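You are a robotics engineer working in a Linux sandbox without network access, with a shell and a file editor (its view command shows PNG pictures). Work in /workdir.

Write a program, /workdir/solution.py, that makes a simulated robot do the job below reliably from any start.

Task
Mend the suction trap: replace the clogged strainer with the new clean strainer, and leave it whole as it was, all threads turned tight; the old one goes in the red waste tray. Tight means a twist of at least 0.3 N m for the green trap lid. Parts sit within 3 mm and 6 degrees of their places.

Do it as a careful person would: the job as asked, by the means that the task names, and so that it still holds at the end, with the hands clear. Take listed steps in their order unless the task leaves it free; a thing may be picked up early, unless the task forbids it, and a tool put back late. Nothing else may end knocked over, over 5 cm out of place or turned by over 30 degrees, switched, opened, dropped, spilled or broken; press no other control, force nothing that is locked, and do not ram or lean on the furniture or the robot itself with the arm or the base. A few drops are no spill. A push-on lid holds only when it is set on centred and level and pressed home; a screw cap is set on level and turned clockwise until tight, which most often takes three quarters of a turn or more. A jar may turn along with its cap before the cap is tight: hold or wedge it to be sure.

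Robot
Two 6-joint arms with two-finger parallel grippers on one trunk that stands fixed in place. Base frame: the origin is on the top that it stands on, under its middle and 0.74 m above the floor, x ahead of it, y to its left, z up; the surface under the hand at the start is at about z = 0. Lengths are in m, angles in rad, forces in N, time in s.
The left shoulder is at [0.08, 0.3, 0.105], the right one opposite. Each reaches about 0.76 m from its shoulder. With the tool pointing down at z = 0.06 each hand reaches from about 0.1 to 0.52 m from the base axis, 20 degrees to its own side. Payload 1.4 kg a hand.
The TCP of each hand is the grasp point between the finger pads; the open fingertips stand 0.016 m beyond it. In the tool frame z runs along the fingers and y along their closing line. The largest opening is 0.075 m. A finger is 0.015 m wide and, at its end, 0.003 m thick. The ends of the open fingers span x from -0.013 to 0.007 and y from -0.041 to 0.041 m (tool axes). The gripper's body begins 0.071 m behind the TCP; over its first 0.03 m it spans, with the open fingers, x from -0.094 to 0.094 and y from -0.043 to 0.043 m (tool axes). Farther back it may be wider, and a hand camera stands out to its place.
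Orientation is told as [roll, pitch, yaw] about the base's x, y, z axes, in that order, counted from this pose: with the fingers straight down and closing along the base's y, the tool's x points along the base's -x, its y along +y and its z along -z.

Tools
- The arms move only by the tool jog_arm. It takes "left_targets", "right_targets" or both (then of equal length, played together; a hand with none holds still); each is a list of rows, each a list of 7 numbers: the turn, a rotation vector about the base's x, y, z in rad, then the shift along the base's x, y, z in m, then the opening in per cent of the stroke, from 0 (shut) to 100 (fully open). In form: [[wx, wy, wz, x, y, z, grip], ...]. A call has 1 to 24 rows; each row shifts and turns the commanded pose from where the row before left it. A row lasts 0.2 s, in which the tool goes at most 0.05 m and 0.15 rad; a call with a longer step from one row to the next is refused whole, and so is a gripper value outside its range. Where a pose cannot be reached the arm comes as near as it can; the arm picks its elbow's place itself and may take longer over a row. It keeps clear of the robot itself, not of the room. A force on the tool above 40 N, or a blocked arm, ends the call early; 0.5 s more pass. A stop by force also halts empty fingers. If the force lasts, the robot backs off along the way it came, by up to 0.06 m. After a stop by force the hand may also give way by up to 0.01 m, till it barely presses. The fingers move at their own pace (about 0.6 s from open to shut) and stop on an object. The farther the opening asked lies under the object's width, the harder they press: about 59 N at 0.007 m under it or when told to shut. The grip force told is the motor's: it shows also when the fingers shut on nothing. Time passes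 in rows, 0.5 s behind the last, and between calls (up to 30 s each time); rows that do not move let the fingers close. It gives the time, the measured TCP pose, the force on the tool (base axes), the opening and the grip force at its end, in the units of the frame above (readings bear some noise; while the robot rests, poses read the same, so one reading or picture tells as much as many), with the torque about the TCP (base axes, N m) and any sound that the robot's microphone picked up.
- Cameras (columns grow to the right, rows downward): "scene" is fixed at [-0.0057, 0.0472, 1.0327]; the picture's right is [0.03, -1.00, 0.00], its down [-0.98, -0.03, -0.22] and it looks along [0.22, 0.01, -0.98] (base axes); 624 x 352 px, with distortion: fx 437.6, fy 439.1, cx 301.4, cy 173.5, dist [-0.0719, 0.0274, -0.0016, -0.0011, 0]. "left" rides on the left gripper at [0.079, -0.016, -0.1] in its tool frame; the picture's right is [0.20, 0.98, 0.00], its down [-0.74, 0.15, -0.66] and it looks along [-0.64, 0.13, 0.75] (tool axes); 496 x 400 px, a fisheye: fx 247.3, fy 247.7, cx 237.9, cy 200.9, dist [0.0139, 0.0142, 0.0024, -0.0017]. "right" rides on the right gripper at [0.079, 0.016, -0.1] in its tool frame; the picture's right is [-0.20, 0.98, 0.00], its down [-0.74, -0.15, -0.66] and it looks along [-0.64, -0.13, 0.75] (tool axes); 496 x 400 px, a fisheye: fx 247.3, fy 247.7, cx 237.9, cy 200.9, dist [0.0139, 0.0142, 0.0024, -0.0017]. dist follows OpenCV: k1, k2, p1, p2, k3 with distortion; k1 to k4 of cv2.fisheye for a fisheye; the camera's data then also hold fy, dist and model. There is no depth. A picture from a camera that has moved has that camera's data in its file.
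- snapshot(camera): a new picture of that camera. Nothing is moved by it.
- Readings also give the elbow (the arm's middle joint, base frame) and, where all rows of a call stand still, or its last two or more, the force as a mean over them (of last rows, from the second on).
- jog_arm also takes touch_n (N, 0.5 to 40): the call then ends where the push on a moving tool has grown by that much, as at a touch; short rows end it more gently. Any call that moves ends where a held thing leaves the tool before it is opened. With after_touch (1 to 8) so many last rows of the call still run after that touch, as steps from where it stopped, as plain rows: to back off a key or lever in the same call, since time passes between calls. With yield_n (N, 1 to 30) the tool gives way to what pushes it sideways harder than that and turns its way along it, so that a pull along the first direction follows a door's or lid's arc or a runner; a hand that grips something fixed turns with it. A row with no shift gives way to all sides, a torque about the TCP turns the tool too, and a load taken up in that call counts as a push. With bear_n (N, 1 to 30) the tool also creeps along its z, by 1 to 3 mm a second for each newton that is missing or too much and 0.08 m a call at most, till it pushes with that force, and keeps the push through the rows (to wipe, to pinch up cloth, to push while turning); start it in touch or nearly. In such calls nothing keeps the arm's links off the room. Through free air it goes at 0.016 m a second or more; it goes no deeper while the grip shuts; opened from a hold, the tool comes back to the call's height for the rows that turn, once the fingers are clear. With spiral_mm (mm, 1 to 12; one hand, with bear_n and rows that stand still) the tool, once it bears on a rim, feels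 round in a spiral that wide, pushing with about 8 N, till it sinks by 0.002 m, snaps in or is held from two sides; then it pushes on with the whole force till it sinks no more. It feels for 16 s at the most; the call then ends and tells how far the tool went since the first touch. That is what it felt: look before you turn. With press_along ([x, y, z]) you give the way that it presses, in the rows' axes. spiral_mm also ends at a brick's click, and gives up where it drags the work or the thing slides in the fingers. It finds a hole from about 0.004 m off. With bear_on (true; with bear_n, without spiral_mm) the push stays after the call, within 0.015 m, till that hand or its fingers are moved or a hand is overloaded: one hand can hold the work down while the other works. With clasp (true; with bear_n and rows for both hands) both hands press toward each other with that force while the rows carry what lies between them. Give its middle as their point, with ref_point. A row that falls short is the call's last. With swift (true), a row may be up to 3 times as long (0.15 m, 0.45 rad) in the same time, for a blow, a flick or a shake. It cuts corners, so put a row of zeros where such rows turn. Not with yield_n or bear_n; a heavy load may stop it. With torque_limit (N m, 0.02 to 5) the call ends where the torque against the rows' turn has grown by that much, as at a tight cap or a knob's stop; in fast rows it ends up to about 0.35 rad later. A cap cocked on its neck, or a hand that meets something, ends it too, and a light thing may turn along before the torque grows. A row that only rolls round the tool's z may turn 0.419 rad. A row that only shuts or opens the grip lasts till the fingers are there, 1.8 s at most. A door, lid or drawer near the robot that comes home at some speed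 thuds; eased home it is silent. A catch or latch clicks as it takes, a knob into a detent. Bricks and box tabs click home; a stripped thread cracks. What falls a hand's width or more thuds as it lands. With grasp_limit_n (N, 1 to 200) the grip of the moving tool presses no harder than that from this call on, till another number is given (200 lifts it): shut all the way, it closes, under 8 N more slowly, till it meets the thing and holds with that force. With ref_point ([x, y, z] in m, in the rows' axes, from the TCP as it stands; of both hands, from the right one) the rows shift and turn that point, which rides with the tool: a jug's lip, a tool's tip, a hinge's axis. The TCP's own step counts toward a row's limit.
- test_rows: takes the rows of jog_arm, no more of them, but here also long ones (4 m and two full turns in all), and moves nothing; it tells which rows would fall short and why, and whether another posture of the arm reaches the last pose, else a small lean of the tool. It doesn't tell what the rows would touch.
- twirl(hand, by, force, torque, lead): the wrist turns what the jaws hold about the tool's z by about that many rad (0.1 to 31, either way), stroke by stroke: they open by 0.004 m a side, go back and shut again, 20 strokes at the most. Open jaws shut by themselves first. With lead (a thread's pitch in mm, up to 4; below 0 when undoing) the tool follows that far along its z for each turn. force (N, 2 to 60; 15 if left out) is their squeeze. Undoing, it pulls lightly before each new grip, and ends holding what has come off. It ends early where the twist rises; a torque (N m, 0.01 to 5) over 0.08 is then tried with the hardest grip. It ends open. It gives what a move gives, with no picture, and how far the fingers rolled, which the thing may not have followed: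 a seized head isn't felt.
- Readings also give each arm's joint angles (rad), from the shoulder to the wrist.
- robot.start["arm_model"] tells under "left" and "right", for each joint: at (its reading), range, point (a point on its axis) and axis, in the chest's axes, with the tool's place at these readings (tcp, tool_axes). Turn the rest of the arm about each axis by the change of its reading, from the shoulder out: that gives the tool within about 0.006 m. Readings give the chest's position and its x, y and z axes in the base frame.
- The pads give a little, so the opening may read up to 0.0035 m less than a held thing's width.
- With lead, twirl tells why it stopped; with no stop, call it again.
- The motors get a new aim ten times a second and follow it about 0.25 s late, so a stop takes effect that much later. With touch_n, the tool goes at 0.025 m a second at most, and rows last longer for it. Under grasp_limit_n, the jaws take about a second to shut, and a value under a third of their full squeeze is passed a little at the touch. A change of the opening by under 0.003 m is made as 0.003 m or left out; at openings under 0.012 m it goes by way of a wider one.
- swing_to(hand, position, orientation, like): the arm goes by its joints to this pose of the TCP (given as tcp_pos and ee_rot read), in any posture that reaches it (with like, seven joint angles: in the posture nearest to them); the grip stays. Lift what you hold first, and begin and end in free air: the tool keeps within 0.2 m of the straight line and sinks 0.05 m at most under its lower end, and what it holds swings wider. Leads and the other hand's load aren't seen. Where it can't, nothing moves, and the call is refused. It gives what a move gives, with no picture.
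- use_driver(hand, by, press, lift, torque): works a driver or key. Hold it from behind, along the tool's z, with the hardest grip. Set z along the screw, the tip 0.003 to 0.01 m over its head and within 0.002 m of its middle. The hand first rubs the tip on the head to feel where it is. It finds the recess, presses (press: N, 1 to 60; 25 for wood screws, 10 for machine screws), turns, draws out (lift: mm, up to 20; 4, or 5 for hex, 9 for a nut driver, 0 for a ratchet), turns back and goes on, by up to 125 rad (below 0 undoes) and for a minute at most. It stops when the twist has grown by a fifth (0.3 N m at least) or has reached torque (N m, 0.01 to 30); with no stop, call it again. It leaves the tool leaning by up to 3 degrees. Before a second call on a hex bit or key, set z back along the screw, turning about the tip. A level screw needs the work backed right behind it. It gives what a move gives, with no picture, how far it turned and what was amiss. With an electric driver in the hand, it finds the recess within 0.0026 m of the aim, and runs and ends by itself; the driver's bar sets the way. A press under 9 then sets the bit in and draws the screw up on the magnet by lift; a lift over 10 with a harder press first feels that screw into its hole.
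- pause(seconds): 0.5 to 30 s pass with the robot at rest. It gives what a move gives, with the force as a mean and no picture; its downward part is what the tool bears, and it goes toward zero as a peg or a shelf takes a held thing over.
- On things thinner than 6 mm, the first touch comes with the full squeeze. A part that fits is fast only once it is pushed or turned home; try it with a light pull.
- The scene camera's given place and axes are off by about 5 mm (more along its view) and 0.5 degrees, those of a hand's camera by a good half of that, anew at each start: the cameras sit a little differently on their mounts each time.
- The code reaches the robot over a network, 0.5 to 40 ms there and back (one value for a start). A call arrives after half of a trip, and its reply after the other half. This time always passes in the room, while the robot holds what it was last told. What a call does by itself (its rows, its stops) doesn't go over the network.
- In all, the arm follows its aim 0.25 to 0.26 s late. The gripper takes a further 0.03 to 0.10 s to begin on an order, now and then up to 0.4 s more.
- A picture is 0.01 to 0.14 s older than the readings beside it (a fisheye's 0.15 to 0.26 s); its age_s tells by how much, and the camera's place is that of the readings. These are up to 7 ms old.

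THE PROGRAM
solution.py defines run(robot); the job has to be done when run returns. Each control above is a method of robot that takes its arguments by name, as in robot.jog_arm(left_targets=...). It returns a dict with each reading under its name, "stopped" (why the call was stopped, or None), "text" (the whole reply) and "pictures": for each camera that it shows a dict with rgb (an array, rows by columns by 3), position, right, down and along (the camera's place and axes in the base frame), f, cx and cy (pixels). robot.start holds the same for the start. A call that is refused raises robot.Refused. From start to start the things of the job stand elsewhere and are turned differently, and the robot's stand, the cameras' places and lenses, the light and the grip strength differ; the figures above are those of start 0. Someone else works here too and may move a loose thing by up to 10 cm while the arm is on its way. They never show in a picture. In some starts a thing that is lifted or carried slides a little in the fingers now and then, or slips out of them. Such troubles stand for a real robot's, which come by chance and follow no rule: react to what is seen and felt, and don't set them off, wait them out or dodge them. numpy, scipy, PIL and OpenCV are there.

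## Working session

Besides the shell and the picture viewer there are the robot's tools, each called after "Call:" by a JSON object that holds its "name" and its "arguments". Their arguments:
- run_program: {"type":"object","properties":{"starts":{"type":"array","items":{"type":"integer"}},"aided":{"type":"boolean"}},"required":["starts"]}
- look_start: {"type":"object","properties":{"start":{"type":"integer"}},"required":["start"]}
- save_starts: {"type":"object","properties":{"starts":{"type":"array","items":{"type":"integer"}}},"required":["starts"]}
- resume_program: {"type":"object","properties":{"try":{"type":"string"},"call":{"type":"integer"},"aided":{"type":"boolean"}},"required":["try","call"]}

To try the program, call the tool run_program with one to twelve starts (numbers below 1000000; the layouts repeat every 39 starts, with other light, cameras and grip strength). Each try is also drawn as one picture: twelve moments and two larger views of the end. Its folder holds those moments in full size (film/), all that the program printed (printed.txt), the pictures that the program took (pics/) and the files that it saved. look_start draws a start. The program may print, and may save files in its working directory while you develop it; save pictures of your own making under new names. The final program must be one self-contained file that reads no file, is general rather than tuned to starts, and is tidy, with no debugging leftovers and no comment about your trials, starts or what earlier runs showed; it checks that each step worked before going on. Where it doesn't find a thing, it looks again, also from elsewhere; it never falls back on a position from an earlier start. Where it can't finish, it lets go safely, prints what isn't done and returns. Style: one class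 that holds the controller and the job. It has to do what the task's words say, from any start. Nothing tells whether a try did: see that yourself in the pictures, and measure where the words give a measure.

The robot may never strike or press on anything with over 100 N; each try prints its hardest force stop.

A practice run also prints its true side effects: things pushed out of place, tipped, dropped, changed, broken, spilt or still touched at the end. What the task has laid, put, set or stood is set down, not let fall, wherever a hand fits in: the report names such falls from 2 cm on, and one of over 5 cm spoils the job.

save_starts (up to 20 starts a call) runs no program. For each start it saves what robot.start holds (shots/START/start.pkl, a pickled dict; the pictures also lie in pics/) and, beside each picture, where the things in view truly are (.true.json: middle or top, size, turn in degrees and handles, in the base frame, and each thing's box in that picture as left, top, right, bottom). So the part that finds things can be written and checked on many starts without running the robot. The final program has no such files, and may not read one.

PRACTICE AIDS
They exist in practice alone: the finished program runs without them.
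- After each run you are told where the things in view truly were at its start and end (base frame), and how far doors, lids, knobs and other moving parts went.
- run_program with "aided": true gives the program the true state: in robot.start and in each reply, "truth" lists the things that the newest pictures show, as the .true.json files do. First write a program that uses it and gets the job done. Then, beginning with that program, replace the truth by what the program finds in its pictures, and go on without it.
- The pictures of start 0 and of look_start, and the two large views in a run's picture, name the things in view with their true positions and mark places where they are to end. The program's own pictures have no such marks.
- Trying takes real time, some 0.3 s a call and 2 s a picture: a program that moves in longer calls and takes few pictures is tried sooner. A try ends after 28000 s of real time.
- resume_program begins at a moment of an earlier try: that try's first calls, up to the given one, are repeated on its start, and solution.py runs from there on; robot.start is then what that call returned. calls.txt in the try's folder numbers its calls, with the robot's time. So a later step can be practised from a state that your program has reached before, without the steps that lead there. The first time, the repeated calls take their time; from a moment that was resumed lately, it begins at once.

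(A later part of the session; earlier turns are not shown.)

```bash
cd /workdir && cat src/d_things.py
```

```text
TRAP, TRAY, TABLE = 'suction trap', 'waste tray', 'table'
LID, BAFFLE, OLD, CLEAN = 'green lid', 'blue baffle', 'clogged strainer', 'clean strainer'
PARTS = (OLD, CLEAN, BAFFLE, LID)
THREAD_LEAD = 0.004 / (2 * np.pi)
THREAD_ANGLE = 3 * np.pi


def strainer(colours, wall):
    """A strainer: a basket with the given wall and floor, and a stem in its middle."""
    return Record(shape=[turned(colours, (0, 0, 29.3, 0, *wall, 7.1, 73, 4.9, 79, 0, 79))], colour=YELLOW,
                  radius=0.03, height=0.079, middle=0.035, handle=0.014, grip=0.069, squeeze=25,
                  seat=0.035, mouths=(0.098,), entry=0.098, rests=(1.57, 2.27), rights_itself=0.45,
                  pinches=((0.014, 0, 0.066, (-45, -30, 15, 30, 45, 60, 75, 90)), (0.06, 0, 0.035, (-130, -100, -70, 70, 100, 130))))


# Sizes in m. A part is gripped by a handle of that width with the TCP at the height 'grip' over its
# foot. In the trap its foot rests at the height 'seat'; close fits begin at the heights 'mouths', and
# it is clear of all above 'entry'. On a table it can also rest with the tilts 'rests'; from a tilt up
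# to 'rights_itself' it settles upright. Toppled, it is taken by one of its 'pinches': the width, the
# TCP's distance from the axis and its height, and the leans of the fingers in degrees.
THINGS = {
    TRAP: Record(radius=0.04, height=0.098, shape=[
        tapered(SLATE, (7.8, -85, 85, -70, 70), (17.8, -84.8, 84.8, -69.7, 69.7)),
        turned(WHITE, (39.8, 17.8, 39.8, 84, 37.4, 98, 31.7, 98, 31.7, 35, 0, 35)),
        turned(WHITE, (11, 36, 11, 70.7, 0, 70.7), frame((0, 0, 0.0348), (0, np.pi / 2, 0))),
        turned(WHITE, (11, 36, 11, 70.7, 0, 70.7), frame((0, 0, 0.0628), (0, -np.pi / 2, 0)))]),
    TRAY: Record(colour=RED, radius=0.065, height=0.028, middle=0.016, shape=[
        tapered(RED, (0, -57, 57, -57, 57), (4, -57, 57, -57, 57))] + [
        tapered(RED, (0, 53, 57, -57, 57), (28, 56, 60, -59, 59), frame(turn=(0, 0, k * np.pi / 2)))
        for k in range(4)]),
    LID: Record(shape=[turned(GREEN, (0, 37, 13.3, 37, 13.3, 14.3, 38.3, 14.3, 38.3, 2, 43.8, 2,
                                      43.8, 18.8, 21.9, 18.8, 21.9, 43, 0, 43))],
                colour=GREEN, radius=0.044, height=0.043, middle=0.018, handle=0.044, grip=0.040, squeeze=40,
                seat=0.085, mouths=(0.106, 0.098), entry=0.119, rests=(2.3, 3.14), rights_itself=0.85,
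                pinches=((0.044, 0, 0.032, (75, 88)), (0.044, 0, 0.039, (-30, 15, 45)),
                         (0.006, 0.041, -0.004, (155, 180, 195, 210, 228)))),
    BAFFLE: Record(shape=[turned(BLUE, (7.5, 0.6, 30.1, 0.6, 30.1, 3.3, 11.1, 3.3, 11.1, 34, 7.5, 34, 7.5, 0.6))],
                   colour=BLUE, radius=0.03, height=0.034, middle=0.006, handle=0.022, grip=0.024, squeeze=25,
                   seat=0.085, mouths=(0.114, 0.098), entry=0.114, rests=(2.11, 3.14), rights_itself=0.95,
                   pinches=((0.022, 0, 0.022, (-30, 15, 45, 75)), (0.06, 0, 0.002, (-160, -125, -100, -80, 80, 100, 125, 160, 180)))),
    OLD: strainer((YELLOW, YELLOW, MESH, YELLOW, YELLOW, YELLOW, MESH, YELLOW, YELLOW, YELLOW),
                  (30, 7.5, 30, 41.5, 30, 49.4, 26.7, 49.4, 26.7, 36, 7.1, 36)),
    CLEAN: strainer(YELLOW, (30, 49.2, 26.7, 49.2, 26.7, 3, 7.1, 3)),
}

FINGER_SECTIONS = ((16, -4.7, 5.6, 0, 2.9), (8.4, -11.6, 5.3, 0, 4.4), (-11, -28.8, 6.2, 0.7, 7.1),
                   (-52.6, -65.6, 5.8, 3.2, 24.5))


def gripper_shape(width):
    """Both fingers at an opening, and a block for all that lies behind them, in the tool's frame."""
    half = 500 * width
    solids = [tapered(UNSURE, (-52.6, -80, 6, -30 - half, 30 + half), (-110, -80, 25, -80, 80))]
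    for side in (1, -1):
        sections = [(z, x0, x1, *sorted(side * (half + y) for y in (y0, y1)))
                    for z, x0, x1, y0, y1 in FINGER_SECTIONS]
        solids += [tapered(FINGER, low, high) for low, high in zip(sections, sections[1:])]
    return solids


def hand_points(width):
    """Points on the fingers, the gripper's body and its camera, in the tool's frame."""
    points = [(x, side * (500 * width + y), z) for z, x0, x1, _, y in FINGER_SECTIONS
              for x in (x0, (x0 + x1) / 2, x1) for side in (1, -1)]
    points += [(x, y, z) for x in (-94, -60, -25, 10) for y in (-50, -17, 17, 50) for z in (-71, -110)]
    points += [(x, y, z) for x, z in ((50, -95), (85, -75), (110, -110)) for y in (-40, 0, 40)]
    return np.array(points) / 1000


def part_points(name):
    """Points on the outside of a part, in its own frame."""
    angle = np.arange(12) * np.pi / 6
    return np.vstack([np.c_[r * np.cos(angle), r * np.sin(angle), z + 0 * angle]
                      for r, z in THINGS[name].shape[0].profile if r > 0.01 or z > 0.07] + [np.zeros(3)])


# ---------------------------------------------------------------- finding things

def uncertainty(shift, turn, axes=np.eye(3)):
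    """Covariance of a pose from its deviations along and about some axes."""
    both = np.kron(np.eye(2), axes)
    return both @ np.diag(np.r_[np.resize(shift, 3), np.resize(turn, 3)] ** 2) @ both.T


def covered(view, scene):
    """Mask of the pixels that the shapes of a scene cover."""
    pixels = np.stack(np.meshgrid(*(np.arange(1.5, n, 4) for n in view.size)), -1)
    colour = cast(scene, unproject(view, pixels).reshape(-1, 3))[1].reshape(pixels.shape[:2])
    mask = cv2.resize((colour != NOTHING).astype(np.uint8), tuple(view.size), interpolation=cv2.INTER_NEAREST)
    return cv2.dilate(mask, np.ones((5, 5))) > 0


def agreement(view, shape, pose, others):
    """How much of a shape is in sight, how well its colours match, and how much table lies around it."""
    pixels = project(view, carry(pose, contours(shape, inverse(pose)[:3, 3], 0.01)[0]))
    low, high = pixels.min(0), pixels.max(0)
    grid = np.stack(np.meshgrid(*np.linspace(low - 0.2 * (high - low), high + 0.2 * (high - low), 40).T), -1)
    grid = grid.reshape(-1, 2)
    rays = unproject(view, grid)
    depth, colour, _ = cast([(shape, pose)], rays)
    other_depth, other_colour, _ = cast(others, rays)
    own, shown = colour != NOTHING, in_picture(view, grid, 1)
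    seen = own & shown & (depth < other_depth) & (other_colour != FINGER)
    match = sum(sample(view.match[c], grid[seen & (colour == c)]).sum() for c in set(colour[seen]))
    around = ~own & shown & (other_colour == NOTHING)
    return Record(sight=seen.sum() / max(own.sum(), 1), match=match / max(seen.sum(), 1),
                  bare=sample(view.bare, grid[around]).mean() if around.sum() > 30 else 1.0)


def examine(view, shape, pose, doubt, others, reaches=(14, 8, 4, 3)):
    """Fit a shape from a guess; the result is None unless outline and colours bear it out."""
    result = fit(view, shape, pose, doubt, others, reaches)
    if result.share < 0.45 or result.count < 14:
        return None
    result.region = agreement(view, shape, result.pose, others)
    result.score = result.share * result.region.match
    return result if result.region.match > 0.5 else None


def on_level(view, pixels, height):
    """Where the rays of pixels meet a level plane, in the base frame."""
    rays = unproject(view, pixels) @ view.pose[:3, :3].T
    eye = view.pose[:3, 3]
    return eye + rays * ((height - eye[2]) / np.minimum(rays[..., 2:], -0.05))


def patches(view, name, hidden):
    """Middle pixels of the patches that have a thing's colour and could have its size."""
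    thing = THINGS[name]
    mask = ((view.match[thing.colour] > 0.5) & ~hidden).astype(np.uint8)
    bridge = np.ones((int(0.008 * view.focal[0] / view.pose[2, 3]) * 2 + 1,) * 2)
    _, _, stats, middles = cv2.connectedComponentsWithStats(cv2.morphologyEx(mask, cv2.MORPH_CLOSE, bridge))
    spots = on_level(view, middles, thing.middle)
    full = np.pi * (thing.radius * view.focal[0] / np.linalg.norm(spots - view.pose[:3, 3], axis=1)) ** 2
    ratio = stats[:, cv2.CC_STAT_AREA] / full
    likely = (ratio > 0.2) & (ratio < 4) & (full > 120) & (spots[:, 0] > -0.1) & (np.hypot(*spots[:, :2].T) < 0.9)
    return [middles[k] for k in np.argsort(np.abs(np.log(ratio))) if k and likely[k]][:6]


def trap_guesses(view, hidden):
    """Likely poses of the trap: a dark plate with table around it and a light or green top above it."""
    x, y = np.mgrid[-1:1:5j, -1:1:5j].reshape(2, -1)
    rim = np.maximum(abs(x), abs(y)) == 1
    plate = np.c_[0.074 * x, 0.059 * y, 0.018 + 0 * x][rim]
    outside = np.c_[0.1 * x, 0.085 * y, 0.01 + 0 * x][rim]
    ring = np.c_[0.035 * unit(np.c_[x, y][rim]), np.full(16, 0.098)]
    maps = [np.where(hidden, neutral, cv2.blur(image, (3, 3))).astype(np.float32) for image, neutral in (
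        (view.match[SLATE], 0.4), (view.bare, 0.4), (np.maximum(view.match[WHITE], view.match[GREEN]), 0.4))]
    spots = np.mgrid[0.05:0.6:0.01, -0.6:0.75:0.01, 0:1].reshape(3, -1).T
    back = inverse(view.pose)

    def score(image, points):
        pixels = project(view, carry(back, spots[:, None] + points))
        return np.where(in_picture(view, pixels), sample(image, pixels), 0.3).mean(1)

    top = score(maps[2], ring)
    keep = (top > 0.45) & (np.linalg.norm(spots - view.pose[:3, 3], axis=1) < (0.55 if view.fisheye else 2))
    spots, top = spots[keep], top[keep]
    if not len(spots):
        return []
    turns = [frame(turn=(0, 0, yaw)) for yaw in np.arange(18) * np.pi / 18]
    scores = np.array([top * score(maps[0], carry(t, plate)) * score(maps[1], carry(t, outside)) for t in turns])
    guesses = []
    while len(guesses) < 3 and scores.max() > 0.1:
        turn, spot = np.unravel_index(scores.argmax(), scores.shape)
        guesses.append(frame(spots[spot]) @ turns[turn])
        scores[:, np.linalg.norm(spots - spots[spot], axis=1) < 0.04] = 0
    return [pose @ frame(turn=(0, 0, half)) for pose in guesses for half in (0, np.pi)]


# ---------------------------------------------------------------- kinematics

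JOINTS = [0, 1, 3, 4, 5, 6]
SQUARE = np.array([0, 0, 1, 1, 1, 0]) * np.pi / 2


def arm_geometry(model, chest):
    """The arm's axes and points in its square posture, where each axis lies along one of the base's."""
    axes, points, motion = [], [], np.eye(4)
    for k, square in zip(JOINTS, SQUARE):
        axis = unit(np.array(model['axis'][k], float))
        axes.append(np.round(motion[:3, :3] @ axis))
        points.append(carry(motion, model['point'][k]) + chest)
        motion = motion @ swung(np.eye(4), model['point'][k], axis * (square - model['at'][k]))
    return Record(axes=np.array(axes), points=np.array(points), limits=np.array(model['range'])[JOINTS],
                  tool=frame(carry(motion, model['tcp']) + chest, TOOL_DOWN),
                  wrist=np.r_[points[5][:2], points[4][2]])


def shifted(geometry, shift):
    return Record(axes=geometry.axes, points=geometry.points + shift, limits=geometry.limits,
                  tool=frame(shift) @ geometry.tool, wrist=geometry.wrist + shift)


def forward(geometry, joints):
    """The tool's pose and the places of the joints."""
    motion, places = np.eye(4), []
    for axis, point, angle in zip(geometry.axes, geometry.points, joints - SQUARE):
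        places.append(motion[:3, :3] @ point + motion[:3, 3])
        turn = cv2.Rodrigues(axis * angle)[0]
        motion = motion @ frame(point - turn @ point, turn)
    return motion @ geometry.tool, np.array(places)


def backward(geometry, pose):
    """The joint angles for a tool pose with the elbow up; None where the arm is too short."""
    base, shoulder, elbow, hinge = geometry.points[:4]
    turn = pose[:3, :3] @ TOOL_DOWN
    wrist = pose[:3, 3] + turn @ (geometry.wrist - geometry.tool[:3, 3]) - base
    heading = np.arctan2(wrist[1], wrist[0])
    turn = frame(turn=(0, 0, -heading))[:3, :3] @ turn
    pitch, side, roll = np.arctan2(turn[0, 2], turn[2, 2]), -np.arcsin(turn[1, 2]), np.arctan2(turn[1, 0], turn[1, 1])
    span = (np.array([np.hypot(*wrist[:2]), 0, wrist[2]]) + base - shoulder
            - carry(frame(turn=(0, pitch, 0)), geometry.wrist - hinge))
    (upper, upper_angle), (fore, fore_angle), (whole, whole_angle) = (
        (np.hypot(v[0], v[2]), np.arctan2(v[0], v[2])) for v in (elbow - shoulder, hinge - elbow, span))
    cos = (whole ** 2 - upper ** 2 - fore ** 2) / (2 * upper * fore)
    if abs(cos) > 0.97:
        return None
    bend = np.arccos(cos)
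    lift = whole_angle - np.arctan2(fore * np.sin(bend), upper + fore * cos)
    second, third = lift - upper_angle, upper_angle + bend - fore_angle
    return SQUARE + [heading * geometry.axes[0, 2], second, third, pitch - second - third,
                     side * geometry.axes[4, 0], roll * geometry.axes[5, 2]]


def stretch(places):
    """How far the arm falls short of being stretched out."""
    upper, fore = places[2] - places[1], places[3] - places[2]
    return np.linalg.norm(upper) + np.linalg.norm(fore) - np.linalg.norm(upper + fore)


def upright(point, yaw):
    return frame(point, (0, 0, yaw))


def axial(pose, yaw):
    """The pose with the same place and z axis, but with a given yaw about that axis."""
    level = frame(turn=(0, np.pi * (pose[2, 2] < -0.92), 0))
    return frame(pose[:3, 3], arc(level[:3, 2], pose[:3, 2])) @ level @ frame(turn=(0, 0, yaw))


def leaning(height, lean):
    """The tool over a part's foot with its fingers pointing down and, by the lean, along the part's x."""
    return frame((0, 0, height), (0, -lean, 0)) @ frame(turn=TOOL_DOWN)


def yaw_of(pose):
    return np.arctan2(pose[1, 0] - pose[0, 1], pose[0, 0] + pose[1, 1])


def tilt_of(pose):
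    return np.arccos(np.clip(pose[2, 2], -1, 1))


def raised(pose, height):
    return frame((0, 0, height)) @ pose


def backed(pose, distance, toppled):
    """A tool pose drawn back: straight up, or along the fingers where the part lies toppled."""
    return pose @ frame(-distance * UP) if toppled else raised(pose, distance)


def moved(shape, pose):
    return [Record(**{**vars(solid), 'place': pose @ solid.place}) for solid in shape]


def rod(start, end, radius):
    """Stand-in for a link of an arm that may hide things."""
    length, radius = 1000 * np.linalg.norm(end - start), 1000 * radius
    return turned(UNSURE, (0, -radius, radius, -radius, radius, length + radius, 0, length + radius),
                  frame(start, arc(UP, unit(end - start))))


def resting(name, tilt, yaw=0.0):
    """A thing's pose when it touches the table with a tilt, with its middle over the origin."""
    pose = upright((0, 0, 0), yaw) @ frame(turn=(0, tilt, 0)) @ frame(-THINGS[name].middle * UP)
    return raised(pose, -lowest(name, pose) if tilt else THINGS[name].middle)


def lowest(name, pose):
    return carry(pose, part_points(name))[:, 2].min() if name in PARTS else pose[2, 3]


def middle_of(name, pose):
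    return carry(pose, THINGS[name].middle * UP)


def distance_to_segment(points, start, end):
    share = np.clip((points - start) @ (end - start) / (np.sum((end - start) ** 2) + 1e-12), 0, 1)
    return np.linalg.norm(points - start - share[..., None] * (end - start), axis=-1)


def camera_pose(picture):
    left, _, right = np.linalg.svd(np.array([picture['right'], picture['down'], picture['along']], float).T)
    return frame(picture['position'], left @ right)
```

```bash
cd /workdir && sed -n 1,330p src/f_control.py
```

```text
# ---------------------------------------------------------------- the controller and the job

CELL = 0.005
CELLS = np.stack(np.meshgrid(np.arange(-0.2, 0.8, CELL), np.arange(-0.9, 0.9, CELL), indexing='ij'), -1)
FRICTION = np.array([0.007, 0.018, 0.018, 0.013, 0.012, 0.010])
BACKLASH = np.array([0.0025, 0.0015, 0.0008, 0.0003, 0.002, 0.0005])
LEANS = np.radians([0, 6, 12, 18, 24, 30, 36])
TURNS = sorted(np.radians(np.arange(-180, 180, 15)), key=abs)
CROSSWISE = np.radians([-120, 120, -112, 112, -128, 128])
TOPPLED = 0.5
STROKE = 0.075
SPARE = 0.026
TIGHT = 0.58


class TrapMender:
    """Keeps track of the arms and the things, moves the arms, and does the job with them.

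    A step that has not worked raises RuntimeError; the step above it looks again and tries anew."""

    def __init__(self, robot):
        self.robot = robot
        self.arms = [self.new_arm(side) for side in ('left', 'right')]
        self.read(robot.start)
        self.standing = {}
        self.fitted = {name: frame((0, 0, THINGS[name].seat)) for name in (OLD, BAFFLE, LID)}
        self.screwed_on, self.tight = THREAD_ANGLE, False
        self.astray = {}
        self.setbacks, self.chance = 0, np.random.default_rng(0)
        self.seen_bare = np.zeros(CELLS.shape[:2], bool)
        self.table_colours, self.scene_shift = {}, np.zeros(3)

    # ------------------------------------------------------------ the arms' state

    def new_arm(self, side):
        """What is known of an arm. Its 'errors' are 6 joint offsets, 6 of the camera's mount, and the trap's place."""
        start = self.robot.start
        read = frame(start[side + '_tcp_pos'],
                     Rotation.from_euler('xyz', start[side + '_ee_rot']).as_matrix() @ TOOL_DOWN)
        nominal = arm_geometry(start['arm_model'][side], np.array(start['chest position']))
        deviations = [0.015, 0.012, 0.015, 0.05, 0.03, 0.04] + [0.003] * 3 + [0.004] * 3 + [0.1, 0.1, 1]
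        return Record(side=side, nominal=nominal, geometry=nominal, home=np.array(start[side + '_joint angles'])[JOINTS],
                      mount=inverse(read) @ camera_pose(start['pictures'][side]),
                      errors=np.zeros(15), doubt=np.diag(deviations) ** 2, calibrated=False, mounted=0,
                      command=read, in_step=False, heading=np.zeros(6),
                      lag=np.c_[np.zeros(6), FRICTION], lag_doubt=np.tile(np.diag([0.008, 0.004]) ** 2, (6, 1, 1)),
                      opening=100.0, load=None, hold=None, grasp=0.0, used=False)

    def read(self, reply):
        for arm in self.arms:
            arm.joints = np.array(reply[arm.side + '_joint angles'], float)[JOINTS]
            arm.width = float(reply[arm.side + '_width'])
            arm.twist = float(reply[arm.side + '_moment'][2])

    @staticmethod
    def base_shift(arm, errors):
        """The shift of the whole arm that keeps the fingertips, for all its errors, where they were first read."""
        return gap(forward(arm.nominal, arm.home + errors[:6])[0], forward(arm.nominal, arm.home)[0])[:3] * [1, 1, 0]

    def tool(self, arm, errors=None):
        """Where the tool truly is."""
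        errors = arm.errors if errors is None else errors
        pose = forward(arm.nominal, arm.joints + errors[:6] - BACKLASH * arm.heading)[0]
        return frame(self.base_shift(arm, errors)) @ pose

    def holder(self, name):
        return next((arm for arm in self.arms if arm.load == name), None)

    def camera(self, arm, errors=None):
        errors = arm.errors if errors is None else errors
        return self.tool(arm, errors) @ stepped(arm.mount, errors[6:12])

    def solve(self, arm, pose, margin=0.04):
        """The true joint angles for a tool pose, or None if it is out of reach."""
        joints = backward(arm.geometry, pose)
        return joints if joints is not None and self.joint_margin(arm, joints) > margin else None

    def joint_margin(self, arm, joints):
        low, high = arm.geometry.limits.T + arm.errors[:6]
        return min(np.min(joints - low), np.min(high - joints))

    def calibrate(self, arm, predict, seen, doubt):
        """Kalman update of the arm's errors from a pose that its camera has measured."""
        errors = arm.errors
        for _ in range(2):
            expected = predict(errors)
            rates = np.array([gap(expected, predict(errors + step)) for step in 1e-5 * np.eye(15)]).T / 1e-5
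            gain = arm.doubt @ rates.T @ np.linalg.inv(rates @ arm.doubt @ rates.T + doubt)
            errors = arm.errors + gain @ (gap(expected, seen) + rates @ (errors - arm.errors))
        arm.errors, arm.doubt = errors, arm.doubt - gain @ rates @ arm.doubt
        arm.geometry = shifted(arm.nominal, self.base_shift(arm, errors))

    # ------------------------------------------------------------ moving

    def send(self, arm, rows, **options):
        """Play rows of (shift, turn), and tell whether they ran to their end."""
        for first in range(0, len(rows), 24):
            targets = [[*map(float, row[3:]), *map(float, row[:3]), arm.opening] for row in rows[first:first + 24]]
            reply = self.robot.jog_arm(**{arm.side + '_targets': targets}, **options)
            self.read(reply)
            if reply['stopped'] or 'out of reach' in reply['text']:
                arm.in_step, arm.command = False, forward(arm.nominal, arm.joints)[0]
                return False
            for row in rows[first:first + 24]:
                arm.command = stepped(arm.command, row)
        return True

    def get_in_step(self, arm):
        """Make the commanded pose known again, which it isn't at first and after a stop."""
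        pose = forward(arm.nominal, np.clip(arm.joints + arm.lag[:, 0], *(arm.nominal.limits + [0.01, -0.01]).T))[0]
        angles = Rotation.from_matrix(pose[:3, :3] @ TOOL_DOWN).as_euler('xyz')
        try:
            self.read(self.robot.swing_to(hand=arm.side, position=pose[:3, 3].tolist(), orientation=angles.tolist()))
        except self.robot.Refused:
            return
        arm.command, arm.in_step, arm.used = pose, True, True

    def play(self, arm, path, pace=1.0, free=True):
        """Follow true joint angles, leading each joint by as much as its friction makes it lag."""
        path = np.array([arm.joints + arm.errors[:6] - BACKLASH * arm.heading, *path])
        poses = [forward(arm.geometry, joints)[0] for joints in path]
        effort = np.cumsum([0, *(1e-6 + self.row_share(gap(a, b)) for a, b in zip(poses, poses[1:]))])
        count = int(effort[-1] * 2.0 / pace) + 1
        marks = effort[-1] * np.sin(np.linspace(0, np.pi / 2, count + 1)[1:])
        command, rows, anchor, push = arm.command, [], path[0].copy(), np.zeros(6)
        for joints in np.array([np.interp(marks, effort, angles) for angles in path.T]).T:
            going = np.abs(joints - anchor) > 0.0015
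            push[going], anchor[going] = np.sign(joints - anchor)[going], joints[going]
            arm.heading = np.where(push, push, arm.heading)
            aim = joints - arm.errors[:6] + BACKLASH * arm.heading + arm.lag[:, 0] + push * arm.lag[:, 1]
            aim = np.clip(aim, *(arm.nominal.limits + [0.003, -0.003]).T)
            target = forward(arm.nominal, aim)[0]
            step = gap(command, target)
            pieces = int(self.row_share(step)) + 1
            rows += [step / pieces] * pieces
            command = target
        if not self.send(arm, rows + [np.zeros(6)] * 2):
            raise RuntimeError(f'the {arm.side} arm was stopped')
        if free:
            self.learn_lag(arm, aim - arm.joints, push, np.abs(path - path[0]).max())

    @staticmethod
    def row_share(step):
        return max(np.linalg.norm(step[:3]) / 0.048, np.linalg.norm(step[3:]) / 0.145)

    @staticmethod
    def learn_lag(arm, lag, push, travel):
        """Kalman update of each moved joint's sag and friction."""
        arm.lag_doubt += np.diag([0.0012 + 0.004 * min(travel, 1), 0.001]) ** 2
        for k in np.flatnonzero(push):
            rates = np.array([1, push[k]])
            gain = arm.lag_doubt[k] @ rates / (rates @ arm.lag_doubt[k] @ rates + 0.0015 ** 2)
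            arm.lag[k] += gain * np.clip(lag[k] - rates @ arm.lag[k], -0.02, 0.02)
            arm.lag_doubt[k] -= np.outer(gain, rates @ arm.lag_doubt[k])
        arm.lag = np.c_[np.clip(arm.lag[:, 0], -0.025, 0.025), np.clip(arm.lag[:, 1], 0.3 * FRICTION, 2 * FRICTION)]

    def follow(self, arm, poses, pace=0.5, free=True):
        path = [self.solve(arm, pose, 0.0) for pose in poses]
        if any(joints is None for joints in path):
            raise RuntimeError(f'the {arm.side} arm does not reach')
        self.play(arm, path, pace, free)

    def straight(self, arm, goal, pace=0.3, free=True):
        start = self.tool(arm)
        step = gap(start, goal)
        count = int(5 * self.row_share(step)) + 1
        self.follow(arm, [stepped(start, step * k / count) for k in range(1, count + 1)], pace, free)

    def settle(self, arm, goal, within=0.0008):
        """Go to a near pose in free air, and correct until the tool, or the foot of its load, is there."""
        point = arm.hold[:3, 3] if arm.load else np.zeros(3)
        for _ in range(5):
            pose = self.tool(arm)
            miss = carry(goal, point) - carry(pose, point)
            if np.linalg.norm(miss * [1, 1, 0.6]) < within and np.linalg.norm(gap(pose, goal)[3:]) < 12 * within:
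                return
            self.straight(arm, goal)

    def relax(self, arm):
        """Stop pressing on whatever the tool touches."""
        self.play(arm, [arm.joints + arm.errors[:6] - BACKLASH * arm.heading], free=False)

    def set_opening(self, arm, width, **options):
        arm.opening = float(np.clip(100 * width / STROKE, 0, 100))
        for _ in range(3):
            before = arm.width
            self.send(arm, [np.zeros(6)] * 2, **options)
            if abs(arm.width - width) < 0.003 or abs(arm.width - before) < 0.001:
                break

    # ------------------------------------------------------------ finding a way

    def chart(self, arm, without=(), arms=True):
        """Heights over the table. What was never seen bare counts as a steep heap of something."""
        heights, explained = np.zeros(CELLS.shape[:2], np.float32), self.seen_bare.copy()
        for name in THINGS:
            pose = self.pose_of(name)
            if pose is None or self.holder(name):
                continue
            local = np.abs((CELLS - pose[:2, 3]) @ upright((0, 0, 0), yaw_of(pose))[:2, :2])
            distance, thing = np.linalg.norm(local, axis=2), THINGS[name]
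            if name == TRAP:
                parts = [(np.all(local < [0.085, 0.07], 2), 0.018), (np.all(local < [0.071, 0.012], 2), 0.074),
                         (distance < thing.radius, thing.height)]
            elif name == TRAY:
                parts = [(np.all(local < 0.06, 2), thing.height)]
            else:
                points = carry(pose, part_points(name))
                hull = cv2.convexHull(np.round((points[:, :2] - CELLS[0, 0]) / CELL).astype(np.int32)[:, ::-1].copy())
                parts = [(cv2.fillConvexPoly(np.zeros(heights.shape, np.uint8), hull, 1) > 0, points[:, 2].max())]
            for area, height in parts:
                explained |= cv2.dilate(area.astype(np.uint8), np.ones((9, 9))) > 0
                if name not in without:
                    heights[area] = np.maximum(heights[area], height)
        for other in self.arms:
            from_base = np.linalg.norm(CELLS - other.geometry.points[0, :2], axis=2)
            heights[from_base < 0.05] = 0.13
            explained |= from_base < 0.11
            if arms and other is not arm:
                pose, places = forward(other.geometry, other.joints + other.errors[:6])
                links = [*places, carry(pose, (-0.05, 0, -0.08)), carry(pose, (0.07, 0, -0.1))]
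                for start, end in zip(links, links[1:]):
                    heights[distance_to_segment(CELLS, start[:2], end[:2]) < 0.06] = 1
        unknown = CELL * cv2.distanceTransform((~explained).astype(np.uint8), cv2.DIST_L2, 3)
        heights = cv2.dilate(heights, cv2.getStructuringElement(cv2.MORPH_ELLIPSE, (7, 7)))
        return np.maximum(heights, np.minimum(2.7 * unknown, 0.27))

    def clearance(self, arm, joints, heights, points):
        """How far points on the tool, and the forearm, stay off the things, the arm itself and the robot's post."""
        pose, places = forward(arm.geometry, joints)
        points = carry(pose, points)
        own = distance_to_segment(points, places[1], places[2]).min() - 0.04
        around = np.array([(0.03, 0, -0.03), (-0.03, 0, -0.03), (0, 0.03, -0.03), (0, -0.03, -0.03)])
        links = np.vstack([np.linspace(places[2], places[3], 5), places[4:]])
        points = np.vstack([points, (links[:, None] + around).reshape(-1, 3)])
        cells = np.clip(np.round((points[:, :2] - CELLS[0, 0]) / CELL).astype(int), 0, np.array(heights.shape) - 1)
        return min(own, np.hypot(*points[:, :2].T).min() - 0.07, np.min(points[:, 2] - heights[tuple(cells.T)]))

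    def lifted(self, arm, pose, height, pull, margin=0.04):
        """Joint angles with the tool raised to a height and drawn in, leaning outward as far as that needs."""
        outward = unit((pose[:3, 3] - arm.geometry.points[0]) * [1, 1, 0])
        for lean in np.arange(0, 0.6, 0.04):
            step = np.r_[max(height - pose[2, 3], 0) * UP - pull * outward, lean * np.cross(outward, UP)]
            joints = self.solve(arm, stepped(pose, step), margin)
            if joints is not None:
                return joints
        return None

    def rise(self, arm, height):
        """Go straight up, leaning outward only where the wrist needs it."""
        pose = self.tool(arm)
        path = [self.lifted(arm, pose, pose[2, 3] + step, 0, 0.005) for step in np.linspace(0, height, 8)[1:]]
        self.play(arm, [joints for joints in path if joints is not None], 0.4, free=False)

    def travel(self, arm, goal):
        """Go through free air to a pose, by the shortest of some ways that clears everything."""
        if not arm.used:
            self.get_in_step(arm)
            self.rise(arm, 0.045)
        if not arm.in_step:
            self.get_in_step(arm)
        start, heights = self.tool(arm), self.chart(arm)
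        points = hand_points(arm.width)
        if arm.load:
            points = np.vstack([points, carry(arm.hold, part_points(arm.load))])
        first, last = arm.joints + arm.errors[:6], self.solve(arm, goal, 0.01)
        if last is None:
            raise RuntimeError(f'the {arm.side} arm does not reach')
        ways = [[]]
        for height in (0.09, 0.13, 0.16, 0.18, 0.2, 0.225, 0.25):
            up, down = (self.lifted(arm, pose, height, 0) for pose in (start, goal))
            ways += [[up], [down], [up, down]]
            if up is not None and down is not None:
                ways += [[up, np.r_[one[0], other[1:]], down] for one, other in ((up, down), (down, up))]
            for pull in (0.06, 0.13):
                inner = [self.lifted(arm, pose, height, pull) for pose in (start, goal)]
                ways += [[up, *inner, down], [inner[0]], [inner[1]]]
        ways = [np.array([first, *way, last]) for way in ways if all(joints is not None for joints in way)]
        best = Record(cost=np.inf)
        for length, k in sorted((np.abs(np.diff(way, axis=0)).max(1).sum(), k) for k, way in enumerate(ways)):
            if length > best.cost:
                break
            path = np.vstack([np.linspace(a, b, int(np.abs(b - a).max() / 0.04) + 2)[1:]
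                              for a, b in zip(ways[k], ways[k][1:])])
            room = np.maximum([self.clearance(arm, joints, heights, points) for joints in path], -0.06)
            cost = length + np.sum(np.maximum(0.022 - room, 0) * 15 + np.maximum(0.006 - room, 0) * 200)
            if cost < best.cost:
                best = Record(cost=cost, path=path, room=room)
        self.play(arm, best.path)

    def site(self, arm, name, kind, pose):
        """A place where a part is taken or left, with the free way that it needs above it."""
        part, toppled = THINGS[name], tilt_of(pose) > TOPPLED
        rise = max(part.entry - part.seat + 0.014, 0.045) if kind == TRAP else 0.05
        return Record(pose=pose, toppled=toppled, rise=0.1 if toppled else rise,
                      heights=self.chart(arm, (name,), arms=False))

    def stance(self, arm, hold, width, site, turns=TURNS):
        """The best yaw about its own axis, with the cost, for a part that is held so to go down onto a site."""
        radial = np.arctan2(*(site.pose[:3, 3] - arm.geometry.points[0])[1::-1])
        points, best = hand_points(width), Record(cost=np.inf, yaw=radial)
        tips, body = points[points[:, 2] > -0.02], points[points[:, 2] < -0.02]
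        for turn in turns:
            low = axial(site.pose, radial + turn) @ inverse(hold)
            cost = 6 * abs(low[2, 1]) * np.sin(tilt_of(site.pose)) + 500 * max(0.002 - carry(low, tips)[:, 2].min(), 0)
            for pose in (backed(low, site.rise, site.toppled), low):
                joints = self.solve(arm, pose, 0.05) if cost < best.cost else None
                if joints is None:
                    break
                room = self.clearance(arm, joints, site.heights, body)
                cost += 0.08 * joints[5] ** 2 + 8 * max(0.12 - self.joint_margin(arm, joints), 0)
                cost += 100 * max(0.03 - stretch(forward(arm.geometry, joints)[1]), 0)
                cost += 20 * max(0.025 - room, 0) + 200 * max(0.005 - room, 0)
            else:
                if cost < best.cost:
                    best = Record(cost=cost, yaw=radial + turn, pose=low)
        return best

    def visit(self, arm, poses):
        """Take the hand to the first of some poses that has room for it, and tell whether there is one."""
        heights = self.chart(arm)
        for pose in poses:
            joints = self.lifted(arm, pose, 0, 0)
            if joints is not None and self.clearance(arm, joints, heights, hand_points(STROKE)) > 0.015:
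                self.travel(arm, forward(arm.geometry, joints)[0])
                return True
        return False
```

```bash
cd /workdir && sed -n 330,690p src/f_control.py
```

```text
    def withdraw(self, arm, headings=(0.5, 0.9, 0.1, 1.3)):
        """Draw an arm in and up, in a direction that counts outward from straight ahead."""
        base = arm.geometry.points[0]
        return self.visit(arm, [upright(base * [1, 1, 0], heading * np.sign(base[1])) @ frame((reach, 0, 0))
                                @ leaning(0.19, 0.22) for reach in (0.22, 0.17) for heading in headings])

    def hover_near(self, arm, point, height, turns=(0, -0.6, 0.6)):
        """Bring the hand to where its camera has a good view of a point."""
        yaw = np.arctan2(*(point - arm.geometry.points[0])[1::-1])
        return self.visit(arm, [upright(point * [1, 1, 0], yaw + turn) @ frame((-back, 0, 0)) @ leaning(height, lean)
                                for back, lean in ((0.03, 0.1), (0.06, 0.3), (0.12, 0.45)) for turn in turns])

    def make_way(self, arm, point):
        """Take the other arm away if it stands toward the middle or near a point that this one goes to."""
        for other in self.arms:
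            base, hand = other.geometry.points[0, :2], self.tool(other)[:2, 3]
            inward = (base[1] - hand[1]) * np.sign(base[1])
            if other is not arm and (inward > 0.04 or distance_to_segment(point[:2], base, hand) < 0.17):
                self.withdraw(other)

    # ------------------------------------------------------------ seeing

    def pose_of(self, name):
        if self.holder(name):
            return self.tool(self.holder(name)) @ self.holder(name).hold
        if name in self.fitted:
            return self.standing[TRAP] @ self.fitted[name] if TRAP in self.standing else None
        return self.standing.get(name)

    def forget(self, name):
        self.fitted.pop(name, None)
        self.standing.pop(name, None)

    def note(self, name, pose):
        """Record where a part is: in the trap, where it has little play, or by itself."""
        self.forget(name)
        inside = inverse(self.standing[TRAP]) @ pose if TRAP in self.standing else np.eye(4)
        off_centre = np.hypot(*inside[:2, 3])
        if off_centre < 0.035 and lowest(name, inside) > 0.028:
            if tilt_of(inside) < 0.12 and inside[2, 3] < THINGS[name].mouths[-1] - 0.004:
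                inside[:2, 3] *= min(1, 0.0018 / (off_centre + 1e-9))
            self.fitted[name] = inside
        else:
            self.standing[name] = pose

    def surroundings(self, view, without=()):
        """All that may hide a thing in a picture, as shapes with their poses in the camera."""
        back, scene = inverse(view.pose), []
        for arm in [view.arm] if view.arm else self.arms:
            scene.append((gripper_shape(arm.width), back @ self.tool(arm)))
            if not view.arm:
                places = forward(arm.geometry, arm.joints + arm.errors[:6])[1]
                links = [*places[:4], carry(self.tool(arm), (-0.04, 0, -0.1)), self.camera(arm)[:3, 3]]
                scene.append(([rod(start, end, 0.035) for start, end in zip(links, links[1:])], back))
        for name in THINGS:
            pose = self.pose_of(name)
            if pose is not None and name not in without:
                scene.append((THINGS[name].shape, back @ pose))
        return scene

    def look(self, arm=None):
        """A new picture from an arm's camera or, without an arm, from the scene camera."""
        camera = arm.side if arm else 'scene'
        picture = self.robot.snapshot(camera=camera)['pictures'][camera]
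        pose = self.camera(arm) if arm else frame(self.scene_shift) @ camera_pose(picture)
        view = make_view(picture, pose, self.table_colours.get(camera))
        view.arm = arm
        self.table_colours.setdefault(camera, view.table)
        if arm and arm.mounted < 4 and not arm.load and arm.opening:
            self.check_mount(view)
        spots = np.dstack([CELLS, np.zeros(CELLS.shape[:2])])
        pixels = project(view, carry(inverse(view.pose), spots))
        bare = in_picture(view, pixels) & (sample(cv2.erode(cv2.blur(view.bare, (5, 5)), np.ones((3, 3))), pixels) > 0.7)
        if arm:
            bare &= np.linalg.norm(spots - view.pose[:3, 3], axis=2) < (0.45 if arm.calibrated else 0.25)
        self.seen_bare |= bare
        return view

    def check_mount(self, view):
        """Learn from the fingers in the picture how the camera sits on the hand."""
        arm = view.arm

        def predict(errors):
            return inverse(stepped(arm.mount, errors[6:12]))

        result = fit(view, gripper_shape(arm.width), predict(arm.errors), uncertainty(0.003, 0.005), (), (16, 10, 6, 5))
        if result.share > 0.7:
            self.calibrate(arm, predict, result.pose, result.doubt + uncertainty(0.0004, 0.002))
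            arm.mounted += 1
            view.pose = self.camera(arm)

    def blur_of(self, view):
        """How far a camera may be from where it is thought to be: a shift and a turn."""
        if not view.arm:
            return 0.008, 0.012
        return (0.0025, 0.012) if view.arm.calibrated else (0.008, 0.05)

    def measure(self, view, name, pose, shift, turn, reaches=(14, 8, 4, 3), shape=None, without=()):
        """Fit a thing near a pose in the base frame that is known to within a shift and a turn."""
        back = inverse(view.pose)
        result = examine(view, shape or THINGS[name].shape, back @ pose, uncertainty(shift, turn, back[:3, :3]),
                         self.surroundings(view, (name, *without)), reaches)
        if result:
            result.place = view.pose @ result.pose
        return result

    def see_trap(self, view):
        """Measure the trap, wherever in the picture it stands, and calibrate the arm on it."""
        shift, turn = self.blur_of(view)
        shape, result = THINGS[TRAP].shape, None
        lid = self.screwed_on > 1
        if lid:
            shape = shape + moved(THINGS[LID].shape, self.fitted[LID])
        doubt = (0.008, 0.008, 2 * shift), (2 * turn, 2 * turn, 0.08)
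        if TRAP in self.standing:
            without = tuple(self.fitted) if lid else ()
            for half in (0,) if view.arm and view.arm.calibrated else (0, np.pi):
                guess = self.standing[TRAP] @ frame(turn=(0, 0, half))
                other = self.measure(view, TRAP, guess, *doubt, (24, 14, 8, 4, 3), shape, without)
                if other and (not result or other.share > result.share):
                    result = other
        if not result or result.share < 0.65:
            if not lid:
                shape = shape + [solid for name, pose in self.fitted.items() for solid in moved(THINGS[name].shape, pose)]
            hidden = covered(view, self.surroundings(view, (TRAP, *self.fitted)))
            for guess in trap_guesses(view, hidden):
                other = self.measure(view, TRAP, guess, *doubt, (20, 12, 6, 4, 3), shape, tuple(self.fitted))
                if other and other.region.bare > 0.35 and other.share > (result.share + 0.02 if result else 0.5):
                    result = other
        if not result or result.region.sight < (0.15 if view.arm and view.arm.calibrated else 0.45):
            return False
        known = self.standing.get(TRAP)
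        seen = upright(result.place[:3, 3] * [1, 1, 0], yaw_of(result.place))
        if view.arm:
            self.calibrate_on_trap(view, result, seen, known)
        elif known is None or self.differs(known, seen, 0.02, 0.15):
            self.standing[TRAP] = seen
        return True

    @staticmethod
    def differs(pose, other, shift, turn=np.inf):
        step = gap(pose, other)
        return np.linalg.norm(step[:3]) > shift or np.linalg.norm(step[3:]) > turn

    def calibrate_on_trap(self, view, result, seen, known):
        """Learn the arm's errors and the trap's place together."""
        arm = view.arm

        def trap(errors):
            return upright((*errors[12:14], 0), errors[14])

        shift, turn = self.blur_of(view)
        if known is None or self.differs(known, seen, 2 * shift + 0.04 * (not arm.calibrated), 3 * turn):
            self.forget_trap(arm, seen, 0.05, 0.3)
        elif self.differs(known, trap(arm.errors), 1e-6, 1e-6):
            self.forget_trap(arm, known, 0.012, 0.04)
        arm.doubt += np.diag([0.0007] * 6 + [0] * 6 + [0.0003, 0.0003, 0.002]) ** 2
        self.calibrate(arm, lambda errors: inverse(self.camera(arm, errors)) @ trap(errors), result.pose,
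                       result.doubt + uncertainty(0.0004, 0.002))
        if known is not None and not any(other.calibrated for other in self.arms):
            self.align_scene(gap(known, trap(arm.errors))[:3])
        arm.calibrated = True
        self.standing[TRAP], view.pose = trap(arm.errors), self.camera(arm)

    def align_scene(self, shift):
        """Shift the scene camera, and what it has shown, into agreement with the arm."""
        if np.linalg.norm(shift) < 0.045:
            self.scene_shift = shift
            self.seen_bare = np.roll(self.seen_bare, np.round(shift[:2] / CELL).astype(int), (0, 1))
            self.standing = {name: frame(shift) @ pose for name, pose in self.standing.items()}

    @staticmethod
    def forget_trap(arm, pose, shift, turn):
        arm.errors[12:] = *pose[:2, 3], yaw_of(pose)
        arm.doubt[12:], arm.doubt[:, 12:] = 0, 0
        arm.doubt[12:, 12:] = np.diag([shift, shift, turn]) ** 2

    def see(self, view, name):
        """Measure a thing where it should be, else wherever it is in the picture."""
        if name == TRAP:
            return self.see_trap(view)
        known = self.standing.get(name)
        results = [] if known is None else [self.see_near(view, name, known)]
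        if not any(result and result.share > 0.7 for result in results):
            results += [self.see_near(view, name, pose) for pose in self.guesses(view, name)
                        if known is None or not self.differs(known, pose, 0.15)]
        best = max(filter(None, results), key=lambda result: result.score, default=None)
        if not best:
            return False
        rest = self.rest_near(name, best.place)
        if rest is None:
            self.note(name, best.place)
        elif view.arm:
            self.calibrate_on_table(view, best, rest)
            self.standing[name] = frame((view.pose @ best.pose)[:3, 3], rest[:3, :3])
        elif known is None or self.differs(known, rest, 0.028):
            self.standing[name] = rest
        return True

    def rest_near(self, name, pose):
        """The nearest pose in which a thing rests on the table or in the tray; None where it is propped up."""
        floor = 0.004 * (name != TRAY and self.in_tray(name, pose))
        if name not in self.astray:
            return upright((*pose[:2, 3], floor), yaw_of(pose))
        tilt = min((0, *THINGS[name].rests), key=lambda rest: abs(rest - tilt_of(pose)))
        axis = np.r_[np.sin(tilt) * unit(pose[:2, 2]), np.cos(tilt)]
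        rest = stepped(pose, np.r_[0, 0, 0, arc(pose[:3, 2], axis)])
        rest = raised(rest, floor - (lowest(name, rest) if tilt else rest[2, 3]))
        return None if self.differs(pose, rest, 0.011, 0.1) else rest

    def guesses(self, view, name):
        """Poses that a thing may have, by the patches of its colour. A part gone astray may lie any way."""
        poses, rests = [], [(0, yaw) for yaw in ((0, 0.52, 1.05) if name == TRAY else (0,))]
        if name in self.astray:
            rests += [(tilt, yaw) for tilt in (0.45, *THINGS[name].rests)
                      for yaw in np.arange(8 if tilt < 3 else 1) * np.pi / 4]
        for pixel in patches(view, name, covered(view, self.surroundings(view, (name,)))):
            for floor in self.floors(view, name, pixel):
                for pose in (raised(resting(name, *rest), floor) for rest in rests):
                    poses.append(frame(on_level(view, pixel, middle_of(name, pose)[2]) * [1, 1, 0]) @ pose)
        return poses

    def floors(self, view, name, pixel):
        """The heights of what a thing that shows at a pixel may rest on."""
        heights = [0.0]
        if name in self.astray and TRAP in self.standing:
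            for height, radius in ((0.018, 0.09), (THINGS[TRAP].height, 0.05)):
                spot = on_level(view, pixel, height + THINGS[name].middle)
                if np.hypot(*(spot - self.standing[TRAP][:3, 3])[:2]) < radius:
                    heights.append(height)
        return heights

    def see_near(self, view, name, pose):
        """Fit a thing near a pose, with some table around it, but not where its twin is known to be."""
        shift, turn = self.blur_of(view)
        astray = name in self.astray
        turns = (0.15, 0.15, 0.3) if astray else (turn, turn, 0.3 if name == TRAY else 0.001)
        result = self.measure(view, name, pose, (0.012, 0.012, shift + 0.005 * astray), turns, (20, 12, 6, 4, 3))
        if not result or result.region.sight < 0.25 or result.region.bare < 0.2 or (astray and result.share < 0.58):
            return None
        twin = {OLD: CLEAN, CLEAN: OLD}.get(name)
        if twin and self.pose_of(twin) is not None:
            if np.hypot(*(middle_of(twin, self.pose_of(twin)) - middle_of(name, result.place))[:2]) < 0.045:
                return None
        return result

    def in_tray(self, name, pose):
        if TRAY not in self.standing or lowest(name, pose) > 0.015:
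            return False
        return np.abs(carry(inverse(self.standing[TRAY]), middle_of(name, pose))[:2]).max() < 0.03

    def calibrate_on_table(self, view, result, rest):
        """Learn the arm's errors from the height and tilt at which a thing that rests on the table is seen."""
        arm = view.arm
        tilt = 0.01 if tilt_of(rest) < 0.1 else 0.04
        arm.doubt += np.diag([0.0007] * 6 + [0] * 9) ** 2
        self.calibrate(arm, lambda errors: inverse(self.camera(arm, errors)) @ rest, result.pose,
                       result.doubt + uncertainty((1, 1, 0.001), (tilt, tilt, 1), view.pose[:3, :3].T))
        view.pose = self.camera(arm)

    def see_fitted(self, view, name):
        """Measure how a part sits in the trap. A lid that is screwed on cannot be off centre."""
        play = 0.0003 if name == LID and self.screwed_on > 1 else 0.003
        result = self.measure(view, name, self.pose_of(name), (play, play, 0.004), (0.04, 0.04, 0.001), (10, 6, 4, 3))
        if result:
            self.note(name, result.place)
        return bool(result)

    def see_astray(self, view, name):
        """Look for a lost part: in the trap, where it may have fallen back, and around it."""
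        if TRAP in self.standing and self.see_trap(view):
            part = THINGS[name]
            results = [self.measure(view, name, raised(self.standing[TRAP], height), (0.002, 0.002, 0.003),
                                    (0.04, 0.04, 0.001), (10, 6, 4, 3))
                       for height in np.arange(part.seat + 0.001, part.mouths[0] + 0.005, 0.007)]
            best = max(filter(None, results), key=lambda result: result.score, default=None)
            if best and best.share > 0.7 and best.region.sight > 0.15:
                self.note(name, best.place)
                return True
        return self.see(view, name)

    def check(self, view, name):
        """Measure a thing that has to be in the picture; if it isn't, its place counts as unknown."""
        if name in self.fitted:
            self.check(view, TRAP)
        if not (self.see_fitted(view, name) if name in self.fitted else self.see(view, name)):
            self.lose(name)
            raise RuntimeError(f'the {name} is not where it should be')

    def lose(self, name):
        if name in PARTS:
            self.astray[name] = middle_of(name, self.pose_of(name)) * [1, 1, 0]
        self.forget(name)

    def see_load(self, view):
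        """Measure how the held part sits in the fingers."""
        arm = view.arm
        tool = inverse(view.pose) @ self.tool(arm)
        shape = moved(THINGS[arm.load].shape, arm.hold)
        doubt = uncertainty((0.004, 0.0007, 0.004), (0.015, 0.12, 0.015), tool[:3, :3])
        others, best = self.surroundings(view, (arm.load,)), None
        for slide, swing in ((0, 0), (0.008, 0), (0, 0.25), (0, -0.25), (0.008, 0.25), (0.008, -0.25), (0, 0.5), (0, -0.5)):
            result = examine(view, shape, tool @ frame((0, 0, slide), (0, swing, 0)), doubt, others, (16, 10, 6, 4, 3))
            if result and (not best or result.share > best.share + 0.03):
                best = result
            if best and best.share > 0.75:
                break
        if best:
            arm.hold = inverse(tool) @ best.pose @ arm.hold
        return bool(best)

    def check_spot(self, view, spot, radius):
        """Make sure that a spot of table is still bare."""
        near = np.linalg.norm(CELLS - spot[:2], axis=2) < radius
        pixels = project(view, carry(inverse(view.pose), np.c_[CELLS[near], np.zeros(near.sum())]))
        shown = in_picture(view, pixels) & (sample(covered(view, self.surroundings(view)).astype(np.float32), pixels) < 0.1)
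        if np.sum(shown & (sample(view.bare, pixels) < 0.2)) > 0.2 * near.sum():
            self.seen_bare[near] = False
            raise RuntimeError('something lies on the chosen spot')

    def find(self, name):
        """Look for a thing from above, and then with either hand from all around."""
        if self.see(self.look(), name):
            return
        for arm in self.arms:
            for heading in (-0.5, 0.2, 0.9, 1.5, -0.9, 0.5):
                if self.withdraw(arm, (heading,)) and (self.see(self.look(arm), name) or self.see(self.look(), name)):
                    return
            self.withdraw(arm)
        raise RuntimeError(f'the {name} is not to be seen')

    def find_astray(self, name):
        """Look for a lost part from near by: where it was lost, where its colour shows, and in widening rings."""
        lost = self.astray[name]

        def inspect(point):
            for arm in sorted(self.arms, key=lambda arm: np.linalg.norm(point - arm.geometry.points[0]) - 0.3 * arm.used):
                if np.linalg.norm(point - arm.geometry.points[0]) < 0.7:
                    self.make_way(arm, point)
                    if self.hover_near(arm, point, 0.17):
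                        return self.see_astray(self.look(arm), name)
            return False

        if inspect(lost):
            return
        for arm in self.arms:
            if arm.used:
                self.withdraw(arm, (-0.7, -0.3) if abs(lost[1]) > 0.35 else (0.9, 0.5))
        view = self.look()
        hidden = covered(view, self.surroundings(view, (name,)))
        points = [on_level(view, pixel, THINGS[name].middle) for pixel in patches(view, name, hidden)]
        points.sort(key=lambda point: np.linalg.norm(point - lost))
        points += [lost + upright((0, 0, 0), angle)[:3, 0] * radius
                   for radius in (0.14, 0.3) for angle in np.arange(0, 6.2, 0.17 / radius)]
        if not any(inspect(point) for point in points):
            raise RuntimeError(f'the {name} is not to be seen')
```

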